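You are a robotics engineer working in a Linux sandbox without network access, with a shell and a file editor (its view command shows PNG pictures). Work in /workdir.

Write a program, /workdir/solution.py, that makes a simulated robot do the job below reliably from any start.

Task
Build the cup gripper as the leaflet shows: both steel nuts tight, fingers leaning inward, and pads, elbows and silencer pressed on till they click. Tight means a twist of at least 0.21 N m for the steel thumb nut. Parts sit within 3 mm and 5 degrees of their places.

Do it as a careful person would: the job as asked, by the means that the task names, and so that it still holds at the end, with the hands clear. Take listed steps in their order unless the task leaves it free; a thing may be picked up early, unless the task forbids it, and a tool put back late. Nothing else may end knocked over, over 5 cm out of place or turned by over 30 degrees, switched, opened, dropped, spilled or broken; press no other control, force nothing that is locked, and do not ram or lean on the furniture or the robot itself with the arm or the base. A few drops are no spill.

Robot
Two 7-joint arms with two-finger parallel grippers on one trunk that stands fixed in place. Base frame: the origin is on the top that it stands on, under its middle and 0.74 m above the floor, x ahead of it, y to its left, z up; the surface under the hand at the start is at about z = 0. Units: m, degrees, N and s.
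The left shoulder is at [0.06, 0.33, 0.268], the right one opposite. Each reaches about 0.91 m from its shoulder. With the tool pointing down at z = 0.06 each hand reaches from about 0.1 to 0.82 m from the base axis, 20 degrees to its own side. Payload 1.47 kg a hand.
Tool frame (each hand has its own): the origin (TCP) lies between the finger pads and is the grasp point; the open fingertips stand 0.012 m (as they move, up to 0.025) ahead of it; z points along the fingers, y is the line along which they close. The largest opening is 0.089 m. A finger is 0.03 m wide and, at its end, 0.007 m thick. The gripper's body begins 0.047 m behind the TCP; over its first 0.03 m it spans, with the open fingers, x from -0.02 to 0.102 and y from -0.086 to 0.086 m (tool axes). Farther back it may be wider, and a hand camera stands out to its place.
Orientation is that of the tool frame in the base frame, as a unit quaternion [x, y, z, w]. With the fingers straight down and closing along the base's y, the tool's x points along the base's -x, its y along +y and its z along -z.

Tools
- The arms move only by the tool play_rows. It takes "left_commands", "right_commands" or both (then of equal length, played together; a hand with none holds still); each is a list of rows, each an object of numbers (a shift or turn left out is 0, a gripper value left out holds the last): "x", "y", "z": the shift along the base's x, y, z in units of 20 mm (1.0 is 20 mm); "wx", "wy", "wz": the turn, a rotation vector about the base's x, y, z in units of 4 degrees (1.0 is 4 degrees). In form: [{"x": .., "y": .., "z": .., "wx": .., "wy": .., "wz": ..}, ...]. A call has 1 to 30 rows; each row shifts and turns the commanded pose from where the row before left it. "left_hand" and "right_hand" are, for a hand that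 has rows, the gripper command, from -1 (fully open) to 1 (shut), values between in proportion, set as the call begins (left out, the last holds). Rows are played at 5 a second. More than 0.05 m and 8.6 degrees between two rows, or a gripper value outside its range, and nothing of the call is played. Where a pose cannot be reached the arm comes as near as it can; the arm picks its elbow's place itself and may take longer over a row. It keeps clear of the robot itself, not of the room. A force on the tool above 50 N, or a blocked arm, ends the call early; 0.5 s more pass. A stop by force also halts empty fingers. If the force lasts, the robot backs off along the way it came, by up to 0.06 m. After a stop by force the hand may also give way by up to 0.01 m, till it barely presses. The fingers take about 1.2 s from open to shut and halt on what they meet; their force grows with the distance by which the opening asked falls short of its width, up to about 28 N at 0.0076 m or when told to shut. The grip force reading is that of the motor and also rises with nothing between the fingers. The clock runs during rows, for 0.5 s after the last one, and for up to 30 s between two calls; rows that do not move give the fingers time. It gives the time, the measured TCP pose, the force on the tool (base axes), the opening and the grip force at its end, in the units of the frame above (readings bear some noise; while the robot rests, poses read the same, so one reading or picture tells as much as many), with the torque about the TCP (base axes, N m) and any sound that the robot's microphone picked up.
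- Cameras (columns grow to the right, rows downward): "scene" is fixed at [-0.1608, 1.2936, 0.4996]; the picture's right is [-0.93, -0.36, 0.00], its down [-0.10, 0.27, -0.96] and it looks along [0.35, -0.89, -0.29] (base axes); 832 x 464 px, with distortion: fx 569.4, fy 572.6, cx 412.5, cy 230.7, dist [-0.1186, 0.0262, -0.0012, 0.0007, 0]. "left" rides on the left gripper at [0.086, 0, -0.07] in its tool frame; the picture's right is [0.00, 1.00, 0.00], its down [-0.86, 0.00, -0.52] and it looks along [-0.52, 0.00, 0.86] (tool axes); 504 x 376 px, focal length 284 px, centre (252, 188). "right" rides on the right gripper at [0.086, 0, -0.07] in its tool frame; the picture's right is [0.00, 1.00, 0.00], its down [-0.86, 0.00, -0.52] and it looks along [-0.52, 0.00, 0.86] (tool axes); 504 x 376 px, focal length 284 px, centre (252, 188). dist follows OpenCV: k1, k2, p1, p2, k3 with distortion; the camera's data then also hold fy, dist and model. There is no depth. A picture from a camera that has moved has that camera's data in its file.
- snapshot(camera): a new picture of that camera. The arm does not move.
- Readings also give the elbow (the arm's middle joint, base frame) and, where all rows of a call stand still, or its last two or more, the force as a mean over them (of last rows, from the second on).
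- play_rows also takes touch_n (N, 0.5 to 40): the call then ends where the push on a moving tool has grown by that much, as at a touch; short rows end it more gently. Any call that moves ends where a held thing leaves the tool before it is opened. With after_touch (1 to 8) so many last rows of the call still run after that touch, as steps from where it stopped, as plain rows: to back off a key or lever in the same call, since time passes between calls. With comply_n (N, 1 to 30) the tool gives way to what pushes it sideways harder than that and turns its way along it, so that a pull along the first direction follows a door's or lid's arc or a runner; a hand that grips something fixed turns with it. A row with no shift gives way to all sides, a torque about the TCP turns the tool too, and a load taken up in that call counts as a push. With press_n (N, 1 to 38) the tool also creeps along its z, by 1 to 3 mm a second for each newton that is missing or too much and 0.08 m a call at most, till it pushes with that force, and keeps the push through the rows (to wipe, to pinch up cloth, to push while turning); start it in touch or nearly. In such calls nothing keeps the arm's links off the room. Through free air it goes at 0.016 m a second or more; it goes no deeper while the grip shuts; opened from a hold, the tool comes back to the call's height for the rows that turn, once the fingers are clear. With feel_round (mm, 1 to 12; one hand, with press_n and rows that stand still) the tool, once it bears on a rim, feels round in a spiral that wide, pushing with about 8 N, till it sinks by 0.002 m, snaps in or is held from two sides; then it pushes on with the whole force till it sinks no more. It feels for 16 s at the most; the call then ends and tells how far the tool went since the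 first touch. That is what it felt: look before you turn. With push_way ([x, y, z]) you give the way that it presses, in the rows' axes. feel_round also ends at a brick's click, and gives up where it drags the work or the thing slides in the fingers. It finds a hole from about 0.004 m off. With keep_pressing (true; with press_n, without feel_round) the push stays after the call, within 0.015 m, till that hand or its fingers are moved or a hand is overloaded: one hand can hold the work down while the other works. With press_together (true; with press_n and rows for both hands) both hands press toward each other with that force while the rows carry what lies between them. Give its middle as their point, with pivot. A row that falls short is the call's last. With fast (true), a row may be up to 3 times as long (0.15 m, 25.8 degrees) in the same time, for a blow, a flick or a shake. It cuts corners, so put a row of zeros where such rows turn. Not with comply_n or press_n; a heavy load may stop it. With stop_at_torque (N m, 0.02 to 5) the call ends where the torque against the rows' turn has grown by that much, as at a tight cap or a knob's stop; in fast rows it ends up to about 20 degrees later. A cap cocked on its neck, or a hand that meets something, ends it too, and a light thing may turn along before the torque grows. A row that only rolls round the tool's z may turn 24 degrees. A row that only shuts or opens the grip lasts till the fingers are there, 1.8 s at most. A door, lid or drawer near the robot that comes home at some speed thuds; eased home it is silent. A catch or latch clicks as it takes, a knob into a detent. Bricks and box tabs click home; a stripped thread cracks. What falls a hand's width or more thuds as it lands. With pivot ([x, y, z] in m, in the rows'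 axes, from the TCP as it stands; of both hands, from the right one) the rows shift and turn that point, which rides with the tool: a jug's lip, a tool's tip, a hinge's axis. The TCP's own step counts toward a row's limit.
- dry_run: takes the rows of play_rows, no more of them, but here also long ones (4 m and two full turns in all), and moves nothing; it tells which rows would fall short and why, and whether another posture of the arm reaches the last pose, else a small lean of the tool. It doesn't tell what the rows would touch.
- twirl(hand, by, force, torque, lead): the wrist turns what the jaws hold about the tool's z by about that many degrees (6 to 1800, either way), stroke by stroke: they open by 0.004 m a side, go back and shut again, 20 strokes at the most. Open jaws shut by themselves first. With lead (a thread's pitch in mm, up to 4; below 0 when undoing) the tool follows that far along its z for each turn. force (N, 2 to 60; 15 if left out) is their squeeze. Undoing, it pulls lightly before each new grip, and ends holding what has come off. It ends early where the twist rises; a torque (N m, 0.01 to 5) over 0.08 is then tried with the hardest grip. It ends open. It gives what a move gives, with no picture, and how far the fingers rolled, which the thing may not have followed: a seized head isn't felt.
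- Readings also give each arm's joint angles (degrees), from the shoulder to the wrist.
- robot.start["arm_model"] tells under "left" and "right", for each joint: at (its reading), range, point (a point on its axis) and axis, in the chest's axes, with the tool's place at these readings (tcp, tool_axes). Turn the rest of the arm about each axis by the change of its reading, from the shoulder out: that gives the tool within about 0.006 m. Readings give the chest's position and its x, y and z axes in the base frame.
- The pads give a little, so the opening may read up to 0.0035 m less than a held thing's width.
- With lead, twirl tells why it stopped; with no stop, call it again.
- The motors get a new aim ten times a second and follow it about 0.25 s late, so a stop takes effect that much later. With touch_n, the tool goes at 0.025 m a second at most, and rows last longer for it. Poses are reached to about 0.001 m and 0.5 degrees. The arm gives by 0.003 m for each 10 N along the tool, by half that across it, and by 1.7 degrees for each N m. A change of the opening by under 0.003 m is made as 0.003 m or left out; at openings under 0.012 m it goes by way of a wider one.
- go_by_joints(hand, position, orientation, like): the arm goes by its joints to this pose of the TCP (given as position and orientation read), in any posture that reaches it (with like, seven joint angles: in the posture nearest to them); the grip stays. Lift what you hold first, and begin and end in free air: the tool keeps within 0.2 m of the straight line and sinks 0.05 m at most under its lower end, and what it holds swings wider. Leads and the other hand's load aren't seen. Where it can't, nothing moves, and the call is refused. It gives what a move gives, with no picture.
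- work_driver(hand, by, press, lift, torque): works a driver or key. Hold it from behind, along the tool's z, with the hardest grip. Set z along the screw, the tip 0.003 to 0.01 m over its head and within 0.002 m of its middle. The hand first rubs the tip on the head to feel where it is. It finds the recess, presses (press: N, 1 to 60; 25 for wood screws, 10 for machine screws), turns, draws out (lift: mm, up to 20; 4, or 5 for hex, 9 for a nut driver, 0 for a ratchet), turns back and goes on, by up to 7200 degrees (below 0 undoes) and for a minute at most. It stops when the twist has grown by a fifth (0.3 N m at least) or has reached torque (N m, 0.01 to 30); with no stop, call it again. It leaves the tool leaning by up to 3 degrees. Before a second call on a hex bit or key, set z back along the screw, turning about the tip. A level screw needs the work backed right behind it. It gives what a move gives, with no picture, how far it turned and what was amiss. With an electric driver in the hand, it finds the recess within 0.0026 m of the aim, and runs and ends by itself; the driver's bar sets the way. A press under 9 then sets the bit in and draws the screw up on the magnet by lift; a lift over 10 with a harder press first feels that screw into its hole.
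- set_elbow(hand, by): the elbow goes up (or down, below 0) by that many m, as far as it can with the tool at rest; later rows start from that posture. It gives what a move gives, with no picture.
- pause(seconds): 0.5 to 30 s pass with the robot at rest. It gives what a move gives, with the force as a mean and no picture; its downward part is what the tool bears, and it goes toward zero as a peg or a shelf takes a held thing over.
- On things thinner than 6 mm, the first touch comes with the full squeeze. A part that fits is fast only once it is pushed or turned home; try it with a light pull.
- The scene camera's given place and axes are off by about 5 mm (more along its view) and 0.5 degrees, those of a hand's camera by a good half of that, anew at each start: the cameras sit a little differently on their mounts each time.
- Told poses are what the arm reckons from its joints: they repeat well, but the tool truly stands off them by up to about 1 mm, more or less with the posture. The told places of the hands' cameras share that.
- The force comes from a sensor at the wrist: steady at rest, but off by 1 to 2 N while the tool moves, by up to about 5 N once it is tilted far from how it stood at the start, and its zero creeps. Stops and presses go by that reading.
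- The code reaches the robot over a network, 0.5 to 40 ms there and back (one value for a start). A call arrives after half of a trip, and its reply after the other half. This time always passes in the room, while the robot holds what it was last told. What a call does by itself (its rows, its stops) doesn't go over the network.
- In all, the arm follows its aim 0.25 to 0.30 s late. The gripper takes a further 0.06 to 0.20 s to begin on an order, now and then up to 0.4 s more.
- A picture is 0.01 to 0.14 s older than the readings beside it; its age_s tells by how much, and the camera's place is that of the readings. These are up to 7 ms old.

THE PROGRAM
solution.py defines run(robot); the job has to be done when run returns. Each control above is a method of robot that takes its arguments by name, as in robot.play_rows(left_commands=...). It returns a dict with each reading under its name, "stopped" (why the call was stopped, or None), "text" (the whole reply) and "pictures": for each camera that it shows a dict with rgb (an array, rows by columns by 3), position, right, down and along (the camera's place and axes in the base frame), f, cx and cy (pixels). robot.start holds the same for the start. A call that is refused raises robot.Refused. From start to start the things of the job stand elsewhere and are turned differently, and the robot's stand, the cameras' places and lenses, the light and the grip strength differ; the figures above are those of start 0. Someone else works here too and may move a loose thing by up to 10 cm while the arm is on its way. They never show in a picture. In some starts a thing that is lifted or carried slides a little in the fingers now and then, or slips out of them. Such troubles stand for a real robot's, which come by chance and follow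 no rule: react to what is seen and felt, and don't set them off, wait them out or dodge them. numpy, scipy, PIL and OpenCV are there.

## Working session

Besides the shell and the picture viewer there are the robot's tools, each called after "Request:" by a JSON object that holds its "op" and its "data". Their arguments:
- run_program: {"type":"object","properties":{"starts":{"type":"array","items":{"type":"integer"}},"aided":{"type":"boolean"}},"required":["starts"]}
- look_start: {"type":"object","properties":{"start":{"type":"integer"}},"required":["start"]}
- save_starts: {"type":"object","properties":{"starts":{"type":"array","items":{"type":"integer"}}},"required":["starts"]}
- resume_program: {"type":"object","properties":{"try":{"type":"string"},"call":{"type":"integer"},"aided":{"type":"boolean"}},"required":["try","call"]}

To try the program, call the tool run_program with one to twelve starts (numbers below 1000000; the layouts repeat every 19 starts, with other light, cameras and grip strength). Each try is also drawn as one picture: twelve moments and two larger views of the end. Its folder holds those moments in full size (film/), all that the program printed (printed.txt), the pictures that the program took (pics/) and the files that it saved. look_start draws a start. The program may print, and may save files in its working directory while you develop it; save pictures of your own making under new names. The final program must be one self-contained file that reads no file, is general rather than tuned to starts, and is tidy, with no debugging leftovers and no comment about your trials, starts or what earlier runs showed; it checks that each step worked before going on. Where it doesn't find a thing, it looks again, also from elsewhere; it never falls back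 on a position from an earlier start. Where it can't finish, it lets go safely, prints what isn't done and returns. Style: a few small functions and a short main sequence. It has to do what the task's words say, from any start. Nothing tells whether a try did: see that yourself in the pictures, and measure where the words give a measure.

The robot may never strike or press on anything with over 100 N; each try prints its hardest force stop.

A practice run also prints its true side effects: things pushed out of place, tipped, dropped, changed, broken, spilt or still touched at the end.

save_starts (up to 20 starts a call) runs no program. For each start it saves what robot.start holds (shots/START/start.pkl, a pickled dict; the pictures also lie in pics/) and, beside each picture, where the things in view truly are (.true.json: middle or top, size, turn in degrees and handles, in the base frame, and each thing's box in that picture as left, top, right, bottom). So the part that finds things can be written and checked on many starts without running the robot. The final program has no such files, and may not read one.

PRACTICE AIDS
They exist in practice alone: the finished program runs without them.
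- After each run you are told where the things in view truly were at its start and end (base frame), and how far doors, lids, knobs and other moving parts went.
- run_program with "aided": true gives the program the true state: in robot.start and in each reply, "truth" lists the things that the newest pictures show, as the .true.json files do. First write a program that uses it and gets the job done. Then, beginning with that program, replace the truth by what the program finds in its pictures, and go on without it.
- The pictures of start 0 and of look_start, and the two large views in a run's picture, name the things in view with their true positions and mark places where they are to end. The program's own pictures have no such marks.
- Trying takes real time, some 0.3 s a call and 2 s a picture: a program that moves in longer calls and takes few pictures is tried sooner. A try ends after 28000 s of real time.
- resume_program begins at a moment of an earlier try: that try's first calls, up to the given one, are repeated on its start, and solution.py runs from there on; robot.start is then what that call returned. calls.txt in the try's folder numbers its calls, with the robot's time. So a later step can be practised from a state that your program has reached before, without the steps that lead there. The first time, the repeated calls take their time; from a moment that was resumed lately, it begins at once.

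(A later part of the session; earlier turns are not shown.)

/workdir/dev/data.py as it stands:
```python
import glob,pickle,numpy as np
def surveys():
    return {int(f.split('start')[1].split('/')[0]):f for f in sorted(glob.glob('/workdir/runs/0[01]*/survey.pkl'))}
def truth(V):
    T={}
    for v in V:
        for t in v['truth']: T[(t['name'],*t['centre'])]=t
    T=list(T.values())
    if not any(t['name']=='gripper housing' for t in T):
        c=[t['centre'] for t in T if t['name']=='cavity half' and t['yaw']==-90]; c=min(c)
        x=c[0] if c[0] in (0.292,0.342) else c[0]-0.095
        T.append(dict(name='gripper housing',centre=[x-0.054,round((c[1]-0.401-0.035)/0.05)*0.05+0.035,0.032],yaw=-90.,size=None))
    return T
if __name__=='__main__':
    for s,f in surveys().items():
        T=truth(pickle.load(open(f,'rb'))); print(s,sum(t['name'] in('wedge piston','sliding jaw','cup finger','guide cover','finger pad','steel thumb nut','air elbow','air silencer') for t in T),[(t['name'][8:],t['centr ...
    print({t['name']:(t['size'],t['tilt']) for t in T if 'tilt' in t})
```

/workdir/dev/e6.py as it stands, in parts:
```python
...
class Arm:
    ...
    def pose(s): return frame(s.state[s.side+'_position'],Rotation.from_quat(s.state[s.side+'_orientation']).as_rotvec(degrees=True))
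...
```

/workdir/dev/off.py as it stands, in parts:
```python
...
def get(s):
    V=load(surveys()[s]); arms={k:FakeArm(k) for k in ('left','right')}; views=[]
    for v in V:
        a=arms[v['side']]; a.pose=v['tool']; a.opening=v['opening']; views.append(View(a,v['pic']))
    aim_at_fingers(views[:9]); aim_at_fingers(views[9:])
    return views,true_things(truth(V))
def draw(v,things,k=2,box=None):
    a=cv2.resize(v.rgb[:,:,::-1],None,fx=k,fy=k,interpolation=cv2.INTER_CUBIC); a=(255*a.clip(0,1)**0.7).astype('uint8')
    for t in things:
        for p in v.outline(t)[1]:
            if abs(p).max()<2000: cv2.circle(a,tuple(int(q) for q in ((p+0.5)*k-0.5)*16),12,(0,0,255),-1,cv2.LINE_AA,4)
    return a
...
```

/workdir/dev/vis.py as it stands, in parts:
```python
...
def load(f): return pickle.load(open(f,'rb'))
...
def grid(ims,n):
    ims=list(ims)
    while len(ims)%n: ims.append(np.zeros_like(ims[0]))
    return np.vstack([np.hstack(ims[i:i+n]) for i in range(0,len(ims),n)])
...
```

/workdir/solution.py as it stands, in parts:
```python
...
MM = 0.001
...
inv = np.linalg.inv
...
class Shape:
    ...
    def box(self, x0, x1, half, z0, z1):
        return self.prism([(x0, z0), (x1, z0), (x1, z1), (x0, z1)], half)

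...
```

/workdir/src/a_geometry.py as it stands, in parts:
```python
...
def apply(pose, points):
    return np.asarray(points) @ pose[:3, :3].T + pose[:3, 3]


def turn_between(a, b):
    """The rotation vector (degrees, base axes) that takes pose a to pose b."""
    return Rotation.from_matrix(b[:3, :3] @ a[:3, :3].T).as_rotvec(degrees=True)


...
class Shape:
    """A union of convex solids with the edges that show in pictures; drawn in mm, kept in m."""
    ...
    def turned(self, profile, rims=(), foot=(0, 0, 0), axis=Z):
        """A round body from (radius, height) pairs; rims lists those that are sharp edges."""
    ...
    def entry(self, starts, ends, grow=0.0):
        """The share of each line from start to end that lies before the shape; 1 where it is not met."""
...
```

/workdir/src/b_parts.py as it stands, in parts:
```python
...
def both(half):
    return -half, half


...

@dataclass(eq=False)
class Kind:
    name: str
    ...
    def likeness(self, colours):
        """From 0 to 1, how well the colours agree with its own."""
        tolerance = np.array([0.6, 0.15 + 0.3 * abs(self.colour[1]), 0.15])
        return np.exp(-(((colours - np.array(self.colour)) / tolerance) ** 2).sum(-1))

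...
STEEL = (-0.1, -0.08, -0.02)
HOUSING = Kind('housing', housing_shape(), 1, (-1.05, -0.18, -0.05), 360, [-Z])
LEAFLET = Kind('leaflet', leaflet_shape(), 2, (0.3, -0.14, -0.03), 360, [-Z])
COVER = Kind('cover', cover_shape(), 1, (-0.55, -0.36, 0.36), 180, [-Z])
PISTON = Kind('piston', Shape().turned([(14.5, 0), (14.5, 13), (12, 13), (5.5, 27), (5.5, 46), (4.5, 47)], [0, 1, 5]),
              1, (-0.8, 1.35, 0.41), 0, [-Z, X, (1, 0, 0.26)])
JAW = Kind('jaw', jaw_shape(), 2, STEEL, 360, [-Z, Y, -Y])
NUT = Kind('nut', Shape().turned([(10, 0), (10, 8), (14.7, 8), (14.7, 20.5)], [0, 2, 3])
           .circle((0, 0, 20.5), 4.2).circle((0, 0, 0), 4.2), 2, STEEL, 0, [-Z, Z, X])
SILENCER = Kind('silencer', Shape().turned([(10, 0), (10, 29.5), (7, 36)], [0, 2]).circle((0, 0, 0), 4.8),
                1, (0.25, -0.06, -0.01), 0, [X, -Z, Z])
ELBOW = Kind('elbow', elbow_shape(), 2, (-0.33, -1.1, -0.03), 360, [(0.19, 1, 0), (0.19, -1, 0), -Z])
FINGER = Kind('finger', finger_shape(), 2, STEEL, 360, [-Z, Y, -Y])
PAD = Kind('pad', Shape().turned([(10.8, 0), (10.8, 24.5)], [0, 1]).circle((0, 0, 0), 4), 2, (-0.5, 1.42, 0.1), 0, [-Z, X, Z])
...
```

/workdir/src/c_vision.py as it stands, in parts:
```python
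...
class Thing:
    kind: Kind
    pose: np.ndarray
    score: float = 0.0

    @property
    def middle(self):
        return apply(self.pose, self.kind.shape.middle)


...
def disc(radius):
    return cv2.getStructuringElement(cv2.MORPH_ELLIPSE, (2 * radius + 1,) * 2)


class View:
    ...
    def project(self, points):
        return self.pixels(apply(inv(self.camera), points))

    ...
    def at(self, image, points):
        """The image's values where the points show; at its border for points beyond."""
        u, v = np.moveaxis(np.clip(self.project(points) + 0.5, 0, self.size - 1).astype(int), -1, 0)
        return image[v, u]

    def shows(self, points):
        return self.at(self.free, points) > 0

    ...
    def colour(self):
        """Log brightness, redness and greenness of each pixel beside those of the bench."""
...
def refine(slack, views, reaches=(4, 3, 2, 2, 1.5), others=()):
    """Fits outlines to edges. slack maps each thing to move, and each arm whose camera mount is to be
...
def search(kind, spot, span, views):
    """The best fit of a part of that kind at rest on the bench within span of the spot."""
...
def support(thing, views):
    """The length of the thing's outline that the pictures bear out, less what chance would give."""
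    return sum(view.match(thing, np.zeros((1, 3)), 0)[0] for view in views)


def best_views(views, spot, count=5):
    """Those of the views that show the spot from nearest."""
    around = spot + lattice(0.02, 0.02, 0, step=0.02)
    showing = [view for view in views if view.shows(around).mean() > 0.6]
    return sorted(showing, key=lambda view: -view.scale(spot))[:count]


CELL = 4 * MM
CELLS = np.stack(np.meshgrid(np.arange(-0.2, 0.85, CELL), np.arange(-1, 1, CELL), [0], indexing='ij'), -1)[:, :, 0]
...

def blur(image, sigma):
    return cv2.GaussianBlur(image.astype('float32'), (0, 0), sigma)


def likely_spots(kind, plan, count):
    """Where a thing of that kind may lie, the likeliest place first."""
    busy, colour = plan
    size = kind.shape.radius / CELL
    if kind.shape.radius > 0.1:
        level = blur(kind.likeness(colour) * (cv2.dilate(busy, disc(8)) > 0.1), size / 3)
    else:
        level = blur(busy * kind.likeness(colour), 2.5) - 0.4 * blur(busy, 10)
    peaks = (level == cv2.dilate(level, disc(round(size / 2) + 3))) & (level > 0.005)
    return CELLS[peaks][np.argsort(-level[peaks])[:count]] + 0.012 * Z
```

View /workdir/m1.png

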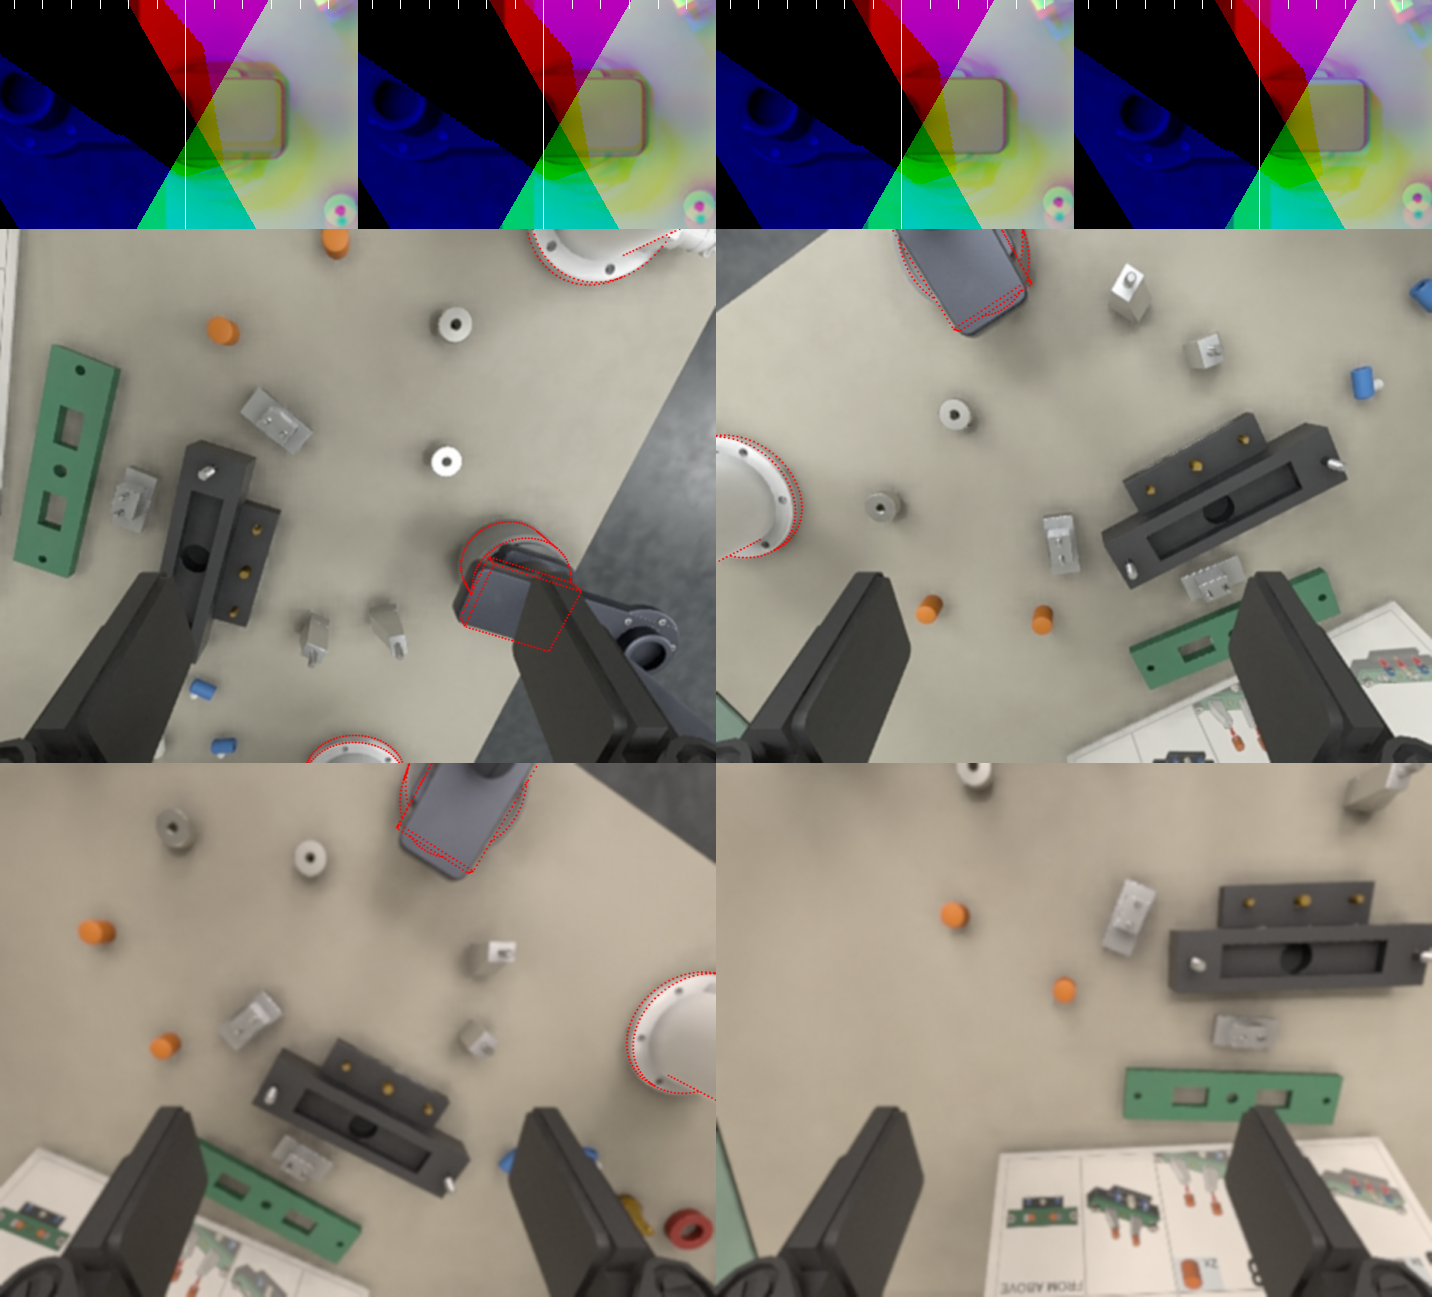

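```bash
cd /workdir && export OMP_NUM_THREADS=1 OPENBLAS_NUM_THREADS=1 && python - <<'E'
s=open('src/b_parts.py').read()
s=s.replace('''@dataclass(eq=False)
class Kind:''','''def stand_shape():
    """The robot's own feet: the camera mast on its bracket, and the two arms up to their shoulders."""
    shape = Shape(50).turned([(48, 0), (48, 90)]).box((-110, 73), both(29), (85, 110)).box((-150, 18), both(18), (110, 700))
    for y in both(330):
        shape.turned([(64, 0), (64, 12), (50, 12), (50, 170), (65, 180), (65, 330)], foot=(60, y, 0))
        shape.box((-60, 60), (y - 25, y + 25), (0, 70))
    return shape


@dataclass(eq=False)
class Kind:''')
s=s.replace("HOUSING = Kind(","STAND = Kind('stand', stand_shape(), 1, STEEL, 360, [-Z])\nHOUSING = Kind(")
open('src/b_parts.py','w').write(s)
s=open('src/c_vision.py').read()
a=s.index('CELL = 4 * MM')
s=s[:a]+'''def blur(image, sigma):
    return cv2.GaussianBlur(image.astype('float32'), (0, 0), sigma)


# ---------------------------------------------------------------- the bench from above

CELL = 2 * MM
CELLS = np.stack(np.meshgrid(np.arange(-0.2, 0.852, CELL), np.arange(-1, 1, CELL), [0], indexing='ij'), -1)[:526, :1000, 0]
COARSE = CELLS[::2, ::2]


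def cell_of(points):
    index = ((points[..., :2] - CELLS[0, 0, :2]) / CELL + 0.5).astype(int)
    return np.clip(index[..., 0], 0, CELLS.shape[0] - 1), np.clip(index[..., 1], 0, CELLS.shape[1] - 1)


def heights(things):
    """How high the things stand over each cell."""
    tops = np.zeros(CELLS.shape[:2], 'float32')
    for thing in things:
        if thing.drawn is None or not np.array_equal(thing.drawn[0], thing.pose):
            i, j = cell_of(apply(thing.pose, thing.kind.shape.corners))
            patch = np.s_[i.min():i.max() + 1, j.min():j.max() + 1]
            floor, back = CELLS[patch].reshape(-1, 3), inv(thing.pose)
            top = 1 - thing.kind.shape.entry(apply(back, floor + Z), apply(back, floor))
            thing.drawn = thing.pose, patch, top.reshape(tops[patch].shape)
        _, patch, top = thing.drawn
        tops[patch] = np.maximum(tops[patch], top)
    return tops


def agreed(views, images, points, share):
    """For each point, the value that this share of the pictures showing it stay under; 0 if under two do."""
    shown = np.array([view.shows(points) for view in views])
    stack = np.array([view.at(image, points) for view, image in zip(views, images)])
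    stack[~shown] = np.inf
    rank = ((shown.sum(0) - 0.5) * share).astype(int)
    return np.where(shown.sum(0) >= 2, np.take_along_axis(np.sort(stack, axis=0), rank[None], 0)[0], 0)


class Plan:
    """What a set of pictures shows on the bench: where it is not bare, and in which colours."""

    def __init__(self, views):
        self.views, self.edges = views, [blur(np.max(view.ridges, 0), 4) for view in views]
        self.busy = np.minimum(agreed(views, self.edges, COARSE + 0.012 * Z, 0.3) / 0.1, 1) ** 2
        self.colour = np.dstack([agreed(views, [view.colour[..., i] for view in views], COARSE + 0.012 * Z, 0.5)
                                 for i in range(3)])

    def unexplained(self, known):
        return self.busy * (cv2.dilate(heights(known), disc(6))[::2, ::2] == 0)

    def spots(self, kind, known, count):
        """Where a thing of that kind may be, the likeliest place first."""
        busy, size = self.unexplained(known), kind.shape.radius / (2 * CELL)
        if kind.shape.radius > 0.1:
            level = blur(kind.likeness(self.colour) * cv2.dilate(busy, disc(8)), size / 3)
        else:
            _, labels, stats, _ = cv2.connectedComponentsWithStats((busy > 0.3).astype('uint8'))
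            area = cv2.dilate(np.where(labels, stats[labels, cv2.CC_STAT_AREA], 0).astype('float32'), disc(4))
            level = blur(busy * kind.likeness(self.colour), 3) / (1 + area / 400)
        peaks = (level == cv2.dilate(level, disc(round(size / 2) + 4))) & (level > 0.015)
        return COARSE[peaks][np.argsort(-level[peaks])[:count]] + 0.012 * Z

    def clutter(self, known):
        """How high the things stand that are not known."""
        alive = self.unexplained(known) > 0.5
        tops = np.zeros(alive.shape, 'float32')
        for z in (0.03, 0.05, 0.075, 0.1, 0.13, 0.17, 0.28):
            tops[alive] = z
            near = cv2.dilate(alive.astype('uint8'), disc(1)) > 0
            alive[near] = agreed(self.views, self.edges, COARSE[near] + z * Z, 0.2) > 0.07
        tops = cv2.morphologyEx(tops, cv2.MORPH_CLOSE, disc(5))
        return np.kron(tops, np.ones((2, 2), 'float32'))


def discover(kinds, plan, known):
    """Parts of the kinds, which look much alike, wherever the plan shows something that is not known."""
    found = []
    for spot in plan.spots(kinds[0], known, 2 * sum(kind.count for kind in kinds) + 1):
        views = best_views(plan.views, spot)
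        if views:
            fits = [search(kind, spot, max(0.015, kind.shape.radius / 3), views) for kind in kinds]
            found.append(max(fits, key=lambda thing: support(thing, views)))
    return found
'''
s=s.replace("    score: float = 0.0\n","    score: float = 0.0\n    drawn: tuple = None\n")
open('src/c_vision.py','w').write(s)
E
cat > dev/t9.py <<'E'
from off import *
for s in list(surveys())[int(sys.argv[1])::2]:
    t0=time.time(); V,T=get(s); plan=Plan(V); known=[Thing(STAND,np.eye(4))]; row=[]; bad=[]
    for ks in ([HOUSING],[COVER],[LEAFLET],[PISTON],[PAD],[ELBOW],[NUT,SILENCER,JAW,FINGER]):
        F=discover(ks,plan,known)
        for f in F:
            m=[t for t in T if t.kind is f.kind and np.linalg.norm((t.middle-f.middle)[:2])<0.006]
            vs=best_views(V,f.middle); sup=support(f,vs)/max(len(vs),1)*1000
            if m:
                T.remove(m[0]); known.append(f); a=np.linalg.norm(turn_between(f.pose,m[0].pose)) if f.kind.period else np.degrees(np.arccos(min(1,f.pose[:3,2]@m[0].pose[:3,2])))
                row.append(f'{f.kind.name[:3]} {f.score:.2f}'+(f'({a:.0f}°)' if a>4 and f.kind is not ELBOW and not (f.kind is COVER and a>176) else ''))
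            elif f.score>0.28: bad.append(f'{f.kind.name[:3]} {f.score:.2f}@{f.middle[0]:.2f},{f.middle[1]:.2f}')
    print(s,f'{time.time()-t0:.0f}s',' '.join(row),'| FALSE',' '.join(bad),'| MISSED',[t.kind.name for t in T],flush=True)
    cv2.imwrite(f'/tmp/cl{s}.png',cv2.applyColorMap((np.maximum(plan.clutter(known),heights(known))*1500).clip(0,255).astype('uint8'),cv2.COLORMAP_JET)[::-1,::-1])
E
(python dev/t9.py 0 > /tmp/a.txt 2>&1 & python dev/t9.py 1 > /tmp/b.txt 2>&1; wait); cat /tmp/a.txt /tmp/b.txt
```

```text
0 41s hou 0.48 cov 0.74 lea 0.58 pis 0.40 pad 0.39 pad 0.37 elb 0.43 elb 0.36 nut 0.41 nut 0.40 jaw 0.44 sil 0.46 fin 0.36 jaw 0.44 fin 0.41 | FALSE lea 0.43@0.07,-0.02 lea 0.34@0.18,-0.52 pad 0.41@0.41,0.81 pad 0.38@0.55,0.74 elb 0.35@0.26,-0.73 sil 0.37@-0.08,-0.05 | MISSED []
20 45s hou 0.60 cov 0.66 lea 0.75 pis 0.38 pad 0.40 pad 0.44 elb 0.28 elb 0.35 nut 0.39 nut 0.43 sil 0.33 jaw 0.42 fin 0.42 jaw 0.31(4°) fin 0.55 | FALSE pad 0.32@0.54,0.68 jaw 0.29@0.22,0.32 | MISSED []
23 41s hou 0.63 cov 0.61 lea 0.30 pis 0.42 pad 0.43 pad 0.36 elb 0.38 nut 0.40 nut 0.38 fin 0.44 sil 0.45 jaw 0.41 jaw 0.38 fin 0.35 | FALSE lea 0.42@0.21,-0.68 pad 0.57@0.41,0.80 elb 0.34@0.26,-0.67 sil 0.39@-0.08,-0.05 sil 0.37@-0.08,0.05 | MISSED ['elbow']
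25 40s hou 0.69 cov 0.82 lea 0.77 pis 0.48 pad 0.49 pad 0.51 elb 0.42 elb 0.42 nut 0.49 nut 0.45 jaw 0.54 jaw 0.50 fin 0.47 fin 0.49 sil 0.50 | FALSE lea 0.51@0.10,-0.62 pad 0.28@0.36,0.68 | MISSED []
27 37s hou 0.44 cov 0.70 lea 0.42 pis 0.44 pad 0.33 pad 0.35 elb 0.33 elb 0.36 nut 0.39 jaw 0.42 sil 0.34 nut 0.30 fin 0.49 jaw 0.47 fin 0.29 | FALSE lea 0.36@0.55,-0.81 elb 0.28@0.11,-0.61 jaw 0.31@0.72,-0.10 jaw 0.45@0.21,-0.29 sil 0.30@0.67,0.06 | MISSED []
29 41s hou 0.59 cov 0.60 lea 0.64 pis 0.35 pad 0.31 pad 0.30 elb 0.35 elb 0.30 nut 0.35 jaw 0.43 nut 0.35 sil 0.36 jaw 0.33 fin 0.38 fin 0.35 | FALSE lea 0.52@0.56,0.69 pad 0.29@0.36,0.82 pad 0.28@0.50,0.62 | MISSED []
31 45s hou 0.52 cov 0.33 lea 0.42 pis 0.42 pad 0.33 pad 0.41 elb 0.32 elb 0.30 nut 0.39 jaw 0.46 nut 0.36 sil 0.31 fin 0.40 jaw 0.37 fin 0.39 | FALSE lea 0.62@0.61,0.69 lea 0.31@0.02,-0.12 pad 0.31@0.56,0.63 elb 0.30@0.37,-0.80 | MISSED []
33 43s hou 0.54 cov 0.52 lea 0.48 pis 0.43 pad 0.37 pad 0.30 elb 0.27 elb 0.30 jaw 0.36 nut 0.37 jaw 0.39 nut 0.37 sil 0.34 fin 0.40 fin 0.40 | FALSE lea 0.47@0.60,0.59 lea 0.33@0.15,-0.82 elb 0.39@0.37,-0.82 sil 0.32@-0.06,-0.05 | MISSED []
35 42s hou 0.58 cov 0.63 lea 0.47 pis 0.35 pad 0.28 pad 0.39 elb 0.27 elb 0.24 nut 0.43 nut 0.37 jaw 0.42 sil 0.32 fin 0.39 jaw 0.36 fin 0.39 | FALSE lea 0.39@0.56,0.74 pad 0.30@0.50,0.68 | MISSED []
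37 46s hou 0.52 cov 0.54 lea 0.29 pis 0.34 pad 0.46 pad 0.35 elb 0.31 elb 0.34 nut 0.38 nut 0.45 jaw 0.41 sil 0.43 jaw 0.47 fin 0.46 fin 0.42 | FALSE lea 1.00@0.19,-0.33 lea 0.45@0.23,-0.67 elb 0.37@0.37,-0.83 fin 0.41@0.52,-0.75 | MISSED []
2 42s hou 0.55 cov 0.62 lea 0.24 pis 0.39 pad 0.29 pad 0.27 elb 0.35 elb 0.25 jaw 0.49 sil 0.41 nut 0.32 jaw 0.35 fin 0.38 fin 0.42 nut 0.28 | FALSE lea 0.70@0.61,0.39 lea 0.94@0.17,-0.52 pis 0.29@0.35,0.78 pis 0.31@0.27,0.78 elb 0.29@0.35,0.71 elb 0.28@0.35,0.65 jaw 0.29@0.69,0.41 | MISSED []
22 37s hou 0.58 cov 0.64 lea 0.73 pis 0.38 pad 0.37 pad 0.36 elb 0.38 elb 0.41 nut 0.36 sil 0.44 nut 0.43 jaw 0.45 jaw 0.49 fin 0.35 fin 0.42 | FALSE lea 0.53@0.56,0.74 | MISSED []
24 40s hou 0.64 cov 0.77 lea 0.64 pis 0.50 pad 0.41 pad 0.42 elb 0.41 elb 0.43 nut 0.37 jaw 0.45 nut 0.37 fin 0.43 sil 0.58 fin 0.45 jaw 0.35 | FALSE lea 0.41@0.02,-0.15 pad 0.33@0.39,0.67 elb 0.30@0.37,-0.70 sil 0.39@0.74,-0.47 sil 0.35@-0.08,-0.05 | MISSED []
26 37s hou 0.44 cov 0.65 pis 0.39 pad 0.46 pad 0.45 elb 0.29 elb 0.36 nut 0.42 nut 0.45 jaw 0.30 fin 0.42 sil 0.48 fin 0.51 jaw 0.42 | FALSE lea 0.70@0.62,-0.13 lea 0.45@0.61,0.59 lea 0.40@0.21,-0.82 elb 0.42@0.26,-0.87 sil 0.36@-0.09,-0.05 | MISSED ['leaflet']
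28 39s hou 0.65 cov 0.83 lea 0.39 pis 0.43 pad 0.43 pad 0.41 elb 0.47 elb 0.45 nut 0.49 nut 0.38 jaw 0.54 jaw 0.53 sil 0.44 fin 0.42 fin 0.45 | FALSE lea 0.47@0.56,0.74 lea 0.38@0.19,-0.67 pad 0.28@0.48,0.59 elb 0.31@0.30,0.88 | MISSED []
30 40s hou 0.66 cov 0.52 lea 0.60 pis 0.37 pad 0.60 pad 0.50 elb 0.50 elb 0.36 nut 0.42 nut 0.46 sil 0.47 jaw 0.50 fin 0.59 fin 0.53 jaw 0.52 | FALSE lea 0.47@0.56,0.74 lea 0.37@-0.07,-0.24 pad 0.36@0.48,0.69 | MISSED []
32 39s hou 0.65 cov 0.73 lea 0.33 pis 0.36 pad 0.45 pad 0.47 elb 0.36 nut 0.53 nut 0.45 sil 0.38 jaw 0.57 fin 0.53 jaw 0.46 fin 0.42 | FALSE lea 0.47@0.56,0.69 lea 0.50@0.23,-0.71 pad 0.62@0.36,0.83 elb 0.35@0.30,0.85 fin 0.29@0.50,-0.79 | MISSED ['elbow']
34 44s hou 0.69 cov 0.82 lea 0.32 pis 0.44 pad 0.41 pad 0.44 elb 0.53 elb 0.48 nut 0.43 jaw 0.44 sil 0.49 jaw 0.51 nut 0.46 fin 0.33 fin 0.36 | FALSE elb 0.30@0.11,-0.89 elb 0.31@0.37,-0.79 | MISSED []
36 47s hou 0.66 cov 0.83 lea 0.70 pis 0.53 pad 0.54 pad 0.54 elb 0.49 elb 0.49 jaw 0.48 nut 0.43 nut 0.46 sil 0.37 jaw 0.52 fin 0.55 fin 0.51 | FALSE lea 0.59@0.61,0.69 lea 0.48@0.24,-0.72 pad 0.31@0.56,0.63 elb 0.42@0.26,-0.72 | MISSED []
```

```bash
cd /workdir && export OMP_NUM_THREADS=1 OPENBLAS_NUM_THREADS=1 && cat > dev/t10.py <<'E'
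from off import *
ims=[]
V,T=get(37); L=[t for t in T if t.kind is LEAFLET]
ims+=[cv2.resize(draw(V[i],L,2),(756,564)) for i in (1,3)]
def crop(v,P,th,k=5):
    u,w=((v.project(P)+0.5)*k).astype(int); a=np.pad(draw(v,th,k),((200,200),(200,200),(0,0))); return a[w+200-94:w+200+94,u+200-126:u+200+126]
row=[]
for s,p in ((23,(0.481,0.378,0.008)),(32,(0.076,0.052,0.008))):
    V,T=get(s); plan=Plan(V); p=np.array(p); print(plan.spots(ELBOW,[Thing(STAND,np.eye(4))],8))
    vs=best_views(V,p,6); t=search(ELBOW,p,0.015,vs); print(t.middle,t.score)
    row+=[crop(v,p,[t]) for v in vs]+[np.zeros((188,252,3),'uint8')]*(6-len(vs))
cv2.imwrite('/workdir/m1.png',np.vstack([grid(ims,2),grid(row,6),np.pad(cv2.resize(cv2.imread('/tmp/cl24.png'),(756,398)),((0,0),(0,756),(0,0)))]))
E
python dev/t10.py
```

```text
[[ 0.48  0.38  0.01]
 [ 0.36 -0.67  0.01]
 [ 0.36 -0.59  0.01]
 [ 0.26 -0.67  0.01]
 [ 0.26 -0.62  0.01]
 [ 0.18 -0.62  0.01]
 [ 0.2  -0.67  0.01]
 [ 0.41 -0.69  0.01]]
[0.48 0.38 0.01] 0.35697482930514113
[[ 0.29  0.83  0.01]
 [ 0.25  0.21  0.01]
 [ 0.12 -0.87  0.01]
 [ 0.11 -0.82  0.01]
 [ 0.32 -0.82  0.01]
 [ 0.07  0.05  0.01]
 [ 0.1  -0.77  0.01]
 [ 0.32 -0.85  0.01]]
[0.08 0.05 0.01] 0.42051307960042666
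```

View /workdir/m1.png

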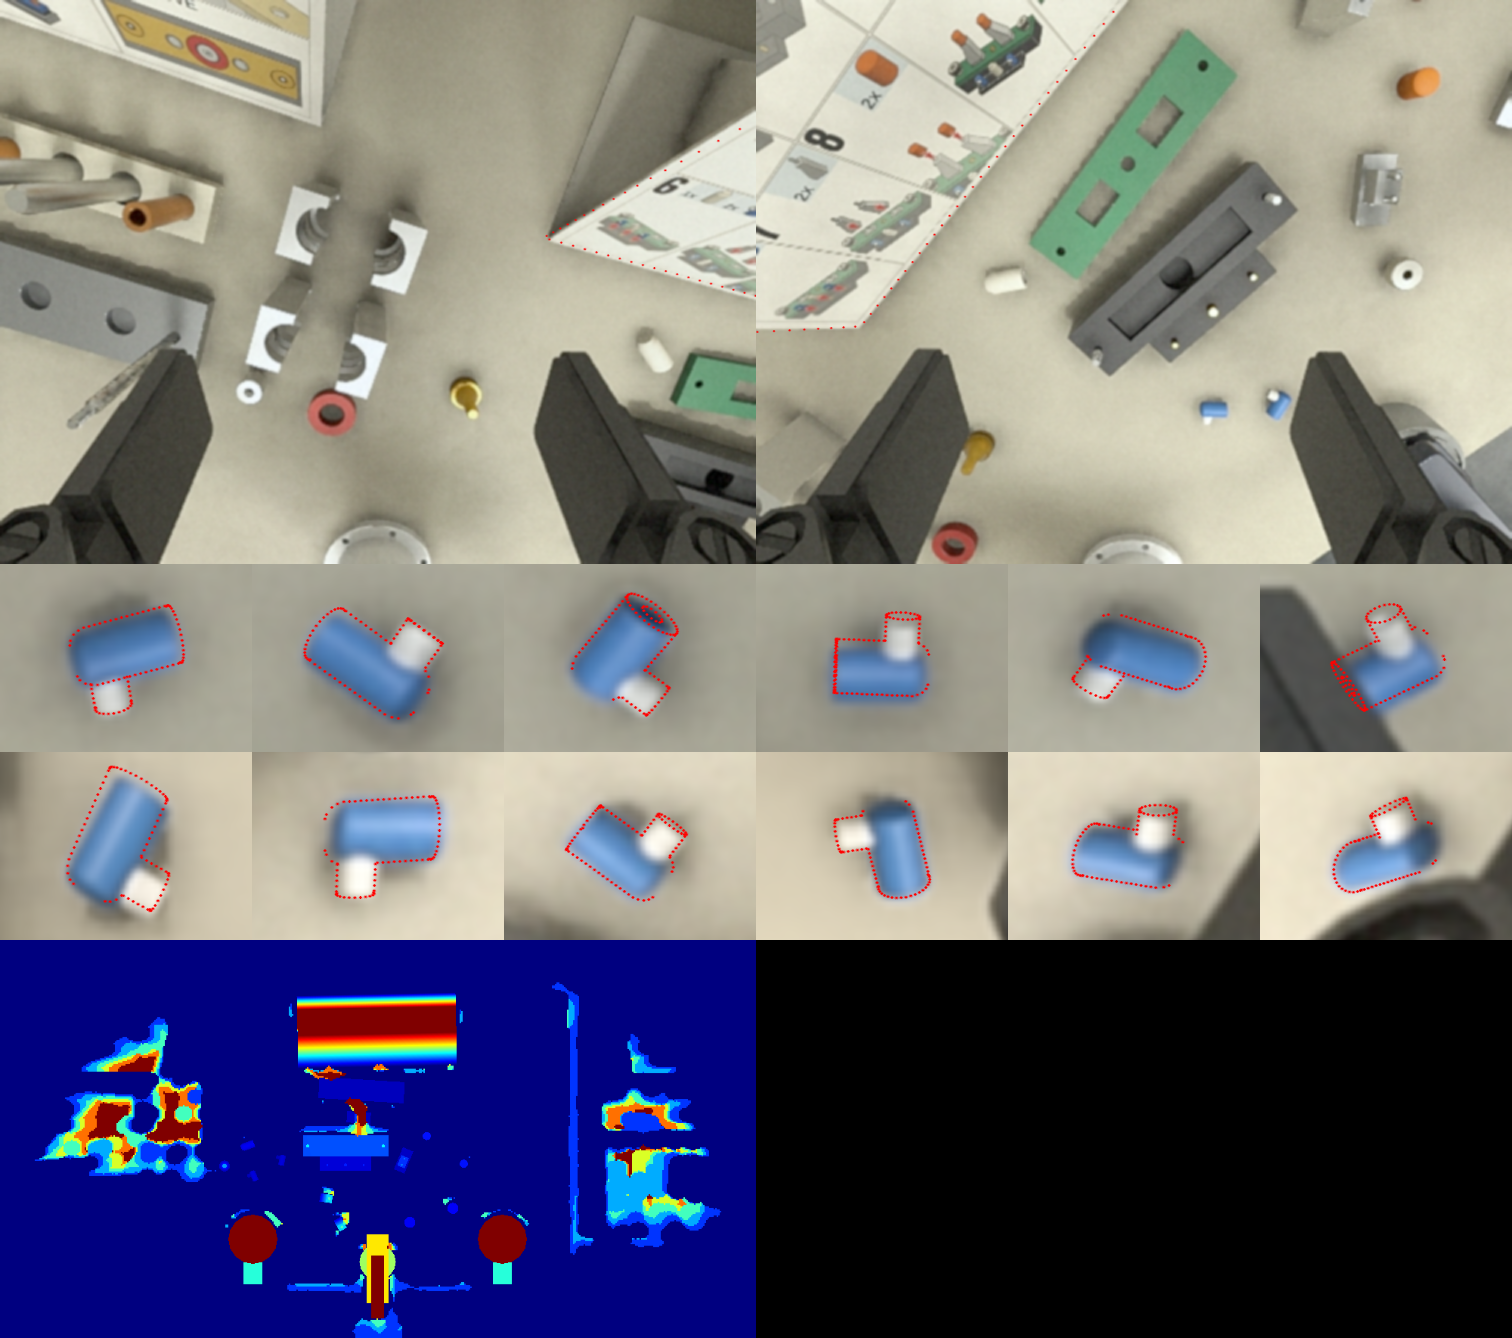

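```bash
cd /workdir && export OMP_NUM_THREADS=1 OPENBLAS_NUM_THREADS=1 && cat > dev/t11.py <<'E'
from off import *
M=load('/workdir/dev/mounts.pkl'); R=[]
for s in list(surveys())[::2]:
    V,T=get(s); V[0].arm.mount,V[9].arm.mount=M[s]; t=[t for t in T if t.kind is LEAFLET][0]; p=t.pose.copy()
    refine({t:(10,10,5,.01,5,2)},V,(12,10,8,6,4,3,2,2)); D=inv(p)@t.pose
    R.append([*apply(D,[-0.096,0,0])*1000,*apply(D,[0.039,0,0.265])*1000,t.score]); print(np.array(R[-1]))
print(np.median(R,0))
E
python dev/t11.py
```

```text
[-96.19   0.95   4.92  53.13  -0.15 262.12   0.87]
[-95.9   -0.26   4.42  52.9    0.08 261.92   0.92]
[-95.99  -0.08   4.82  53.07  -0.97 262.17   0.92]
[-96.57   1.14   4.09  51.67  -0.18 261.91   0.89]
[-97.38  -1.36   4.13  50.8   -0.37 261.99   0.91]
[-97.1   -0.13   5.05  52.07   0.51 262.34   0.92]
[-96.32   0.56   4.53  52.52  -0.59 262.     0.94]
[-96.26   0.51   4.83  50.84  -0.19 263.31   0.91]
[-96.27   0.05   5.09  52.25  -0.06 262.76   0.91]
[-96.72   1.27   4.18  52.27  -0.   261.58   0.93]
[-96.3    0.28   4.67  52.26  -0.17 262.06   0.91]
```

```bash
cd /workdir && ls -la . src dev
```

```text
.:
total 8000
drwxr-xr-x  8 agent agent    4096 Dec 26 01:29 .
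drwxr-xr-x 22 root  root     4096 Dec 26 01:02 ..
drwxr-xr-x  2 agent agent    4096 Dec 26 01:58 dev
-rw-r--r--  1 agent agent 1488258 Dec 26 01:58 m1.png
-rw-r--r--  1 agent agent 4934849 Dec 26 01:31 m2.png
-rw-r--r--  1 agent agent 1718736 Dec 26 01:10 m3.png
drwxr-xr-x  2 agent agent    4096 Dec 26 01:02 pics
drwxr-xr-x 27 agent agent    4096 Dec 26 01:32 runs
drwxr-xr-x 21 agent agent    4096 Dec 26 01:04 shots
-rw-r--r--  1 agent agent    8012 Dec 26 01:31 solution.py
drwxr-xr-x  2 agent agent    4096 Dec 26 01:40 src
drwxr-xr-x  3 agent agent    4096 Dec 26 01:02 start0

dev:
total 136
drwxr-xr-x 2 agent agent 4096 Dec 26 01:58 .
drwxr-xr-x 8 agent agent 4096 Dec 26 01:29 ..
-rw-r--r-- 1 agent agent  256 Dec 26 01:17 cam3r.npy
-rw-r--r-- 1 agent agent 1053 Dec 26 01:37 data.py
-rw-r--r-- 1 agent agent  842 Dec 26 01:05 e1.py
-rw-r--r-- 1 agent agent 1912 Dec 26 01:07 e2.py
-rw-r--r-- 1 agent agent 1909 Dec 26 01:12 e3.py
-rw-r--r-- 1 agent agent 3121 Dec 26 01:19 e4.py
-rw-r--r-- 1 agent agent 1952 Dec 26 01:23 e5.py
-rw-r--r-- 1 agent agent 2224 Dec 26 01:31 e6.py
-rw-r--r-- 1 agent agent 2334 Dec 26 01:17 fit2.py
-rw-r--r-- 1 agent agent  976 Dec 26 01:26 fit3.py
-rw-r--r-- 1 agent agent  980 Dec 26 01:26 fit4.py
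-rw-r--r-- 1 agent agent  642 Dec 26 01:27 fit5.py
-rw-r--r-- 1 agent agent 1798 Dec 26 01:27 fit6.py
-rw-r--r-- 1 agent agent 7814 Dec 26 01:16 fitdims.py
-rw-r--r-- 1 agent agent 6316 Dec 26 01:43 mounts.pkl
-rw-r--r-- 1 agent agent 1631 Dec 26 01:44 off.py
-rw-r--r-- 1 agent agent 3488 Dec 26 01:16 shape0.py
-rw-r--r-- 1 agent agent  301 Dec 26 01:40 t1.py
-rw-r--r-- 1 agent agent  776 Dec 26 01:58 t10.py
-rw-r--r-- 1 agent agent  401 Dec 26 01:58 t11.py
-rw-r--r-- 1 agent agent  676 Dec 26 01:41 t2.py
-rw-r--r-- 1 agent agent  997 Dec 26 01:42 t3.py
-rw-r--r-- 1 agent agent 1765 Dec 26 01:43 t4.py
-rw-r--r-- 1 agent agent 1240 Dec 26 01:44 t5.py
-rw-r--r-- 1 agent agent  401 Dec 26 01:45 t6.py
-rw-r--r-- 1 agent agent 1628 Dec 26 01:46 t7.py
-rw-r--r-- 1 agent agent  946 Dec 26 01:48 t8.py
-rw-r--r-- 1 agent agent 1235 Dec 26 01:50 t9.py
-rw-r--r-- 1 agent agent 1589 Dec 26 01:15 vis.py
-rw-r--r-- 1 agent agent 1676 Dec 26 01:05 xlib.py

src:
total 44
drwxr-xr-x 2 agent agent  4096 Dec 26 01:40 .
drwxr-xr-x 8 agent agent  4096 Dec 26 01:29 ..
-rw-r--r-- 1 agent agent  6627 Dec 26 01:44 a_geometry.py
-rw-r--r-- 1 agent agent  6433 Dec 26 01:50 b_parts.py
-rw-r--r-- 1 agent agent 16528 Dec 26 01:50 c_vision.py
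```

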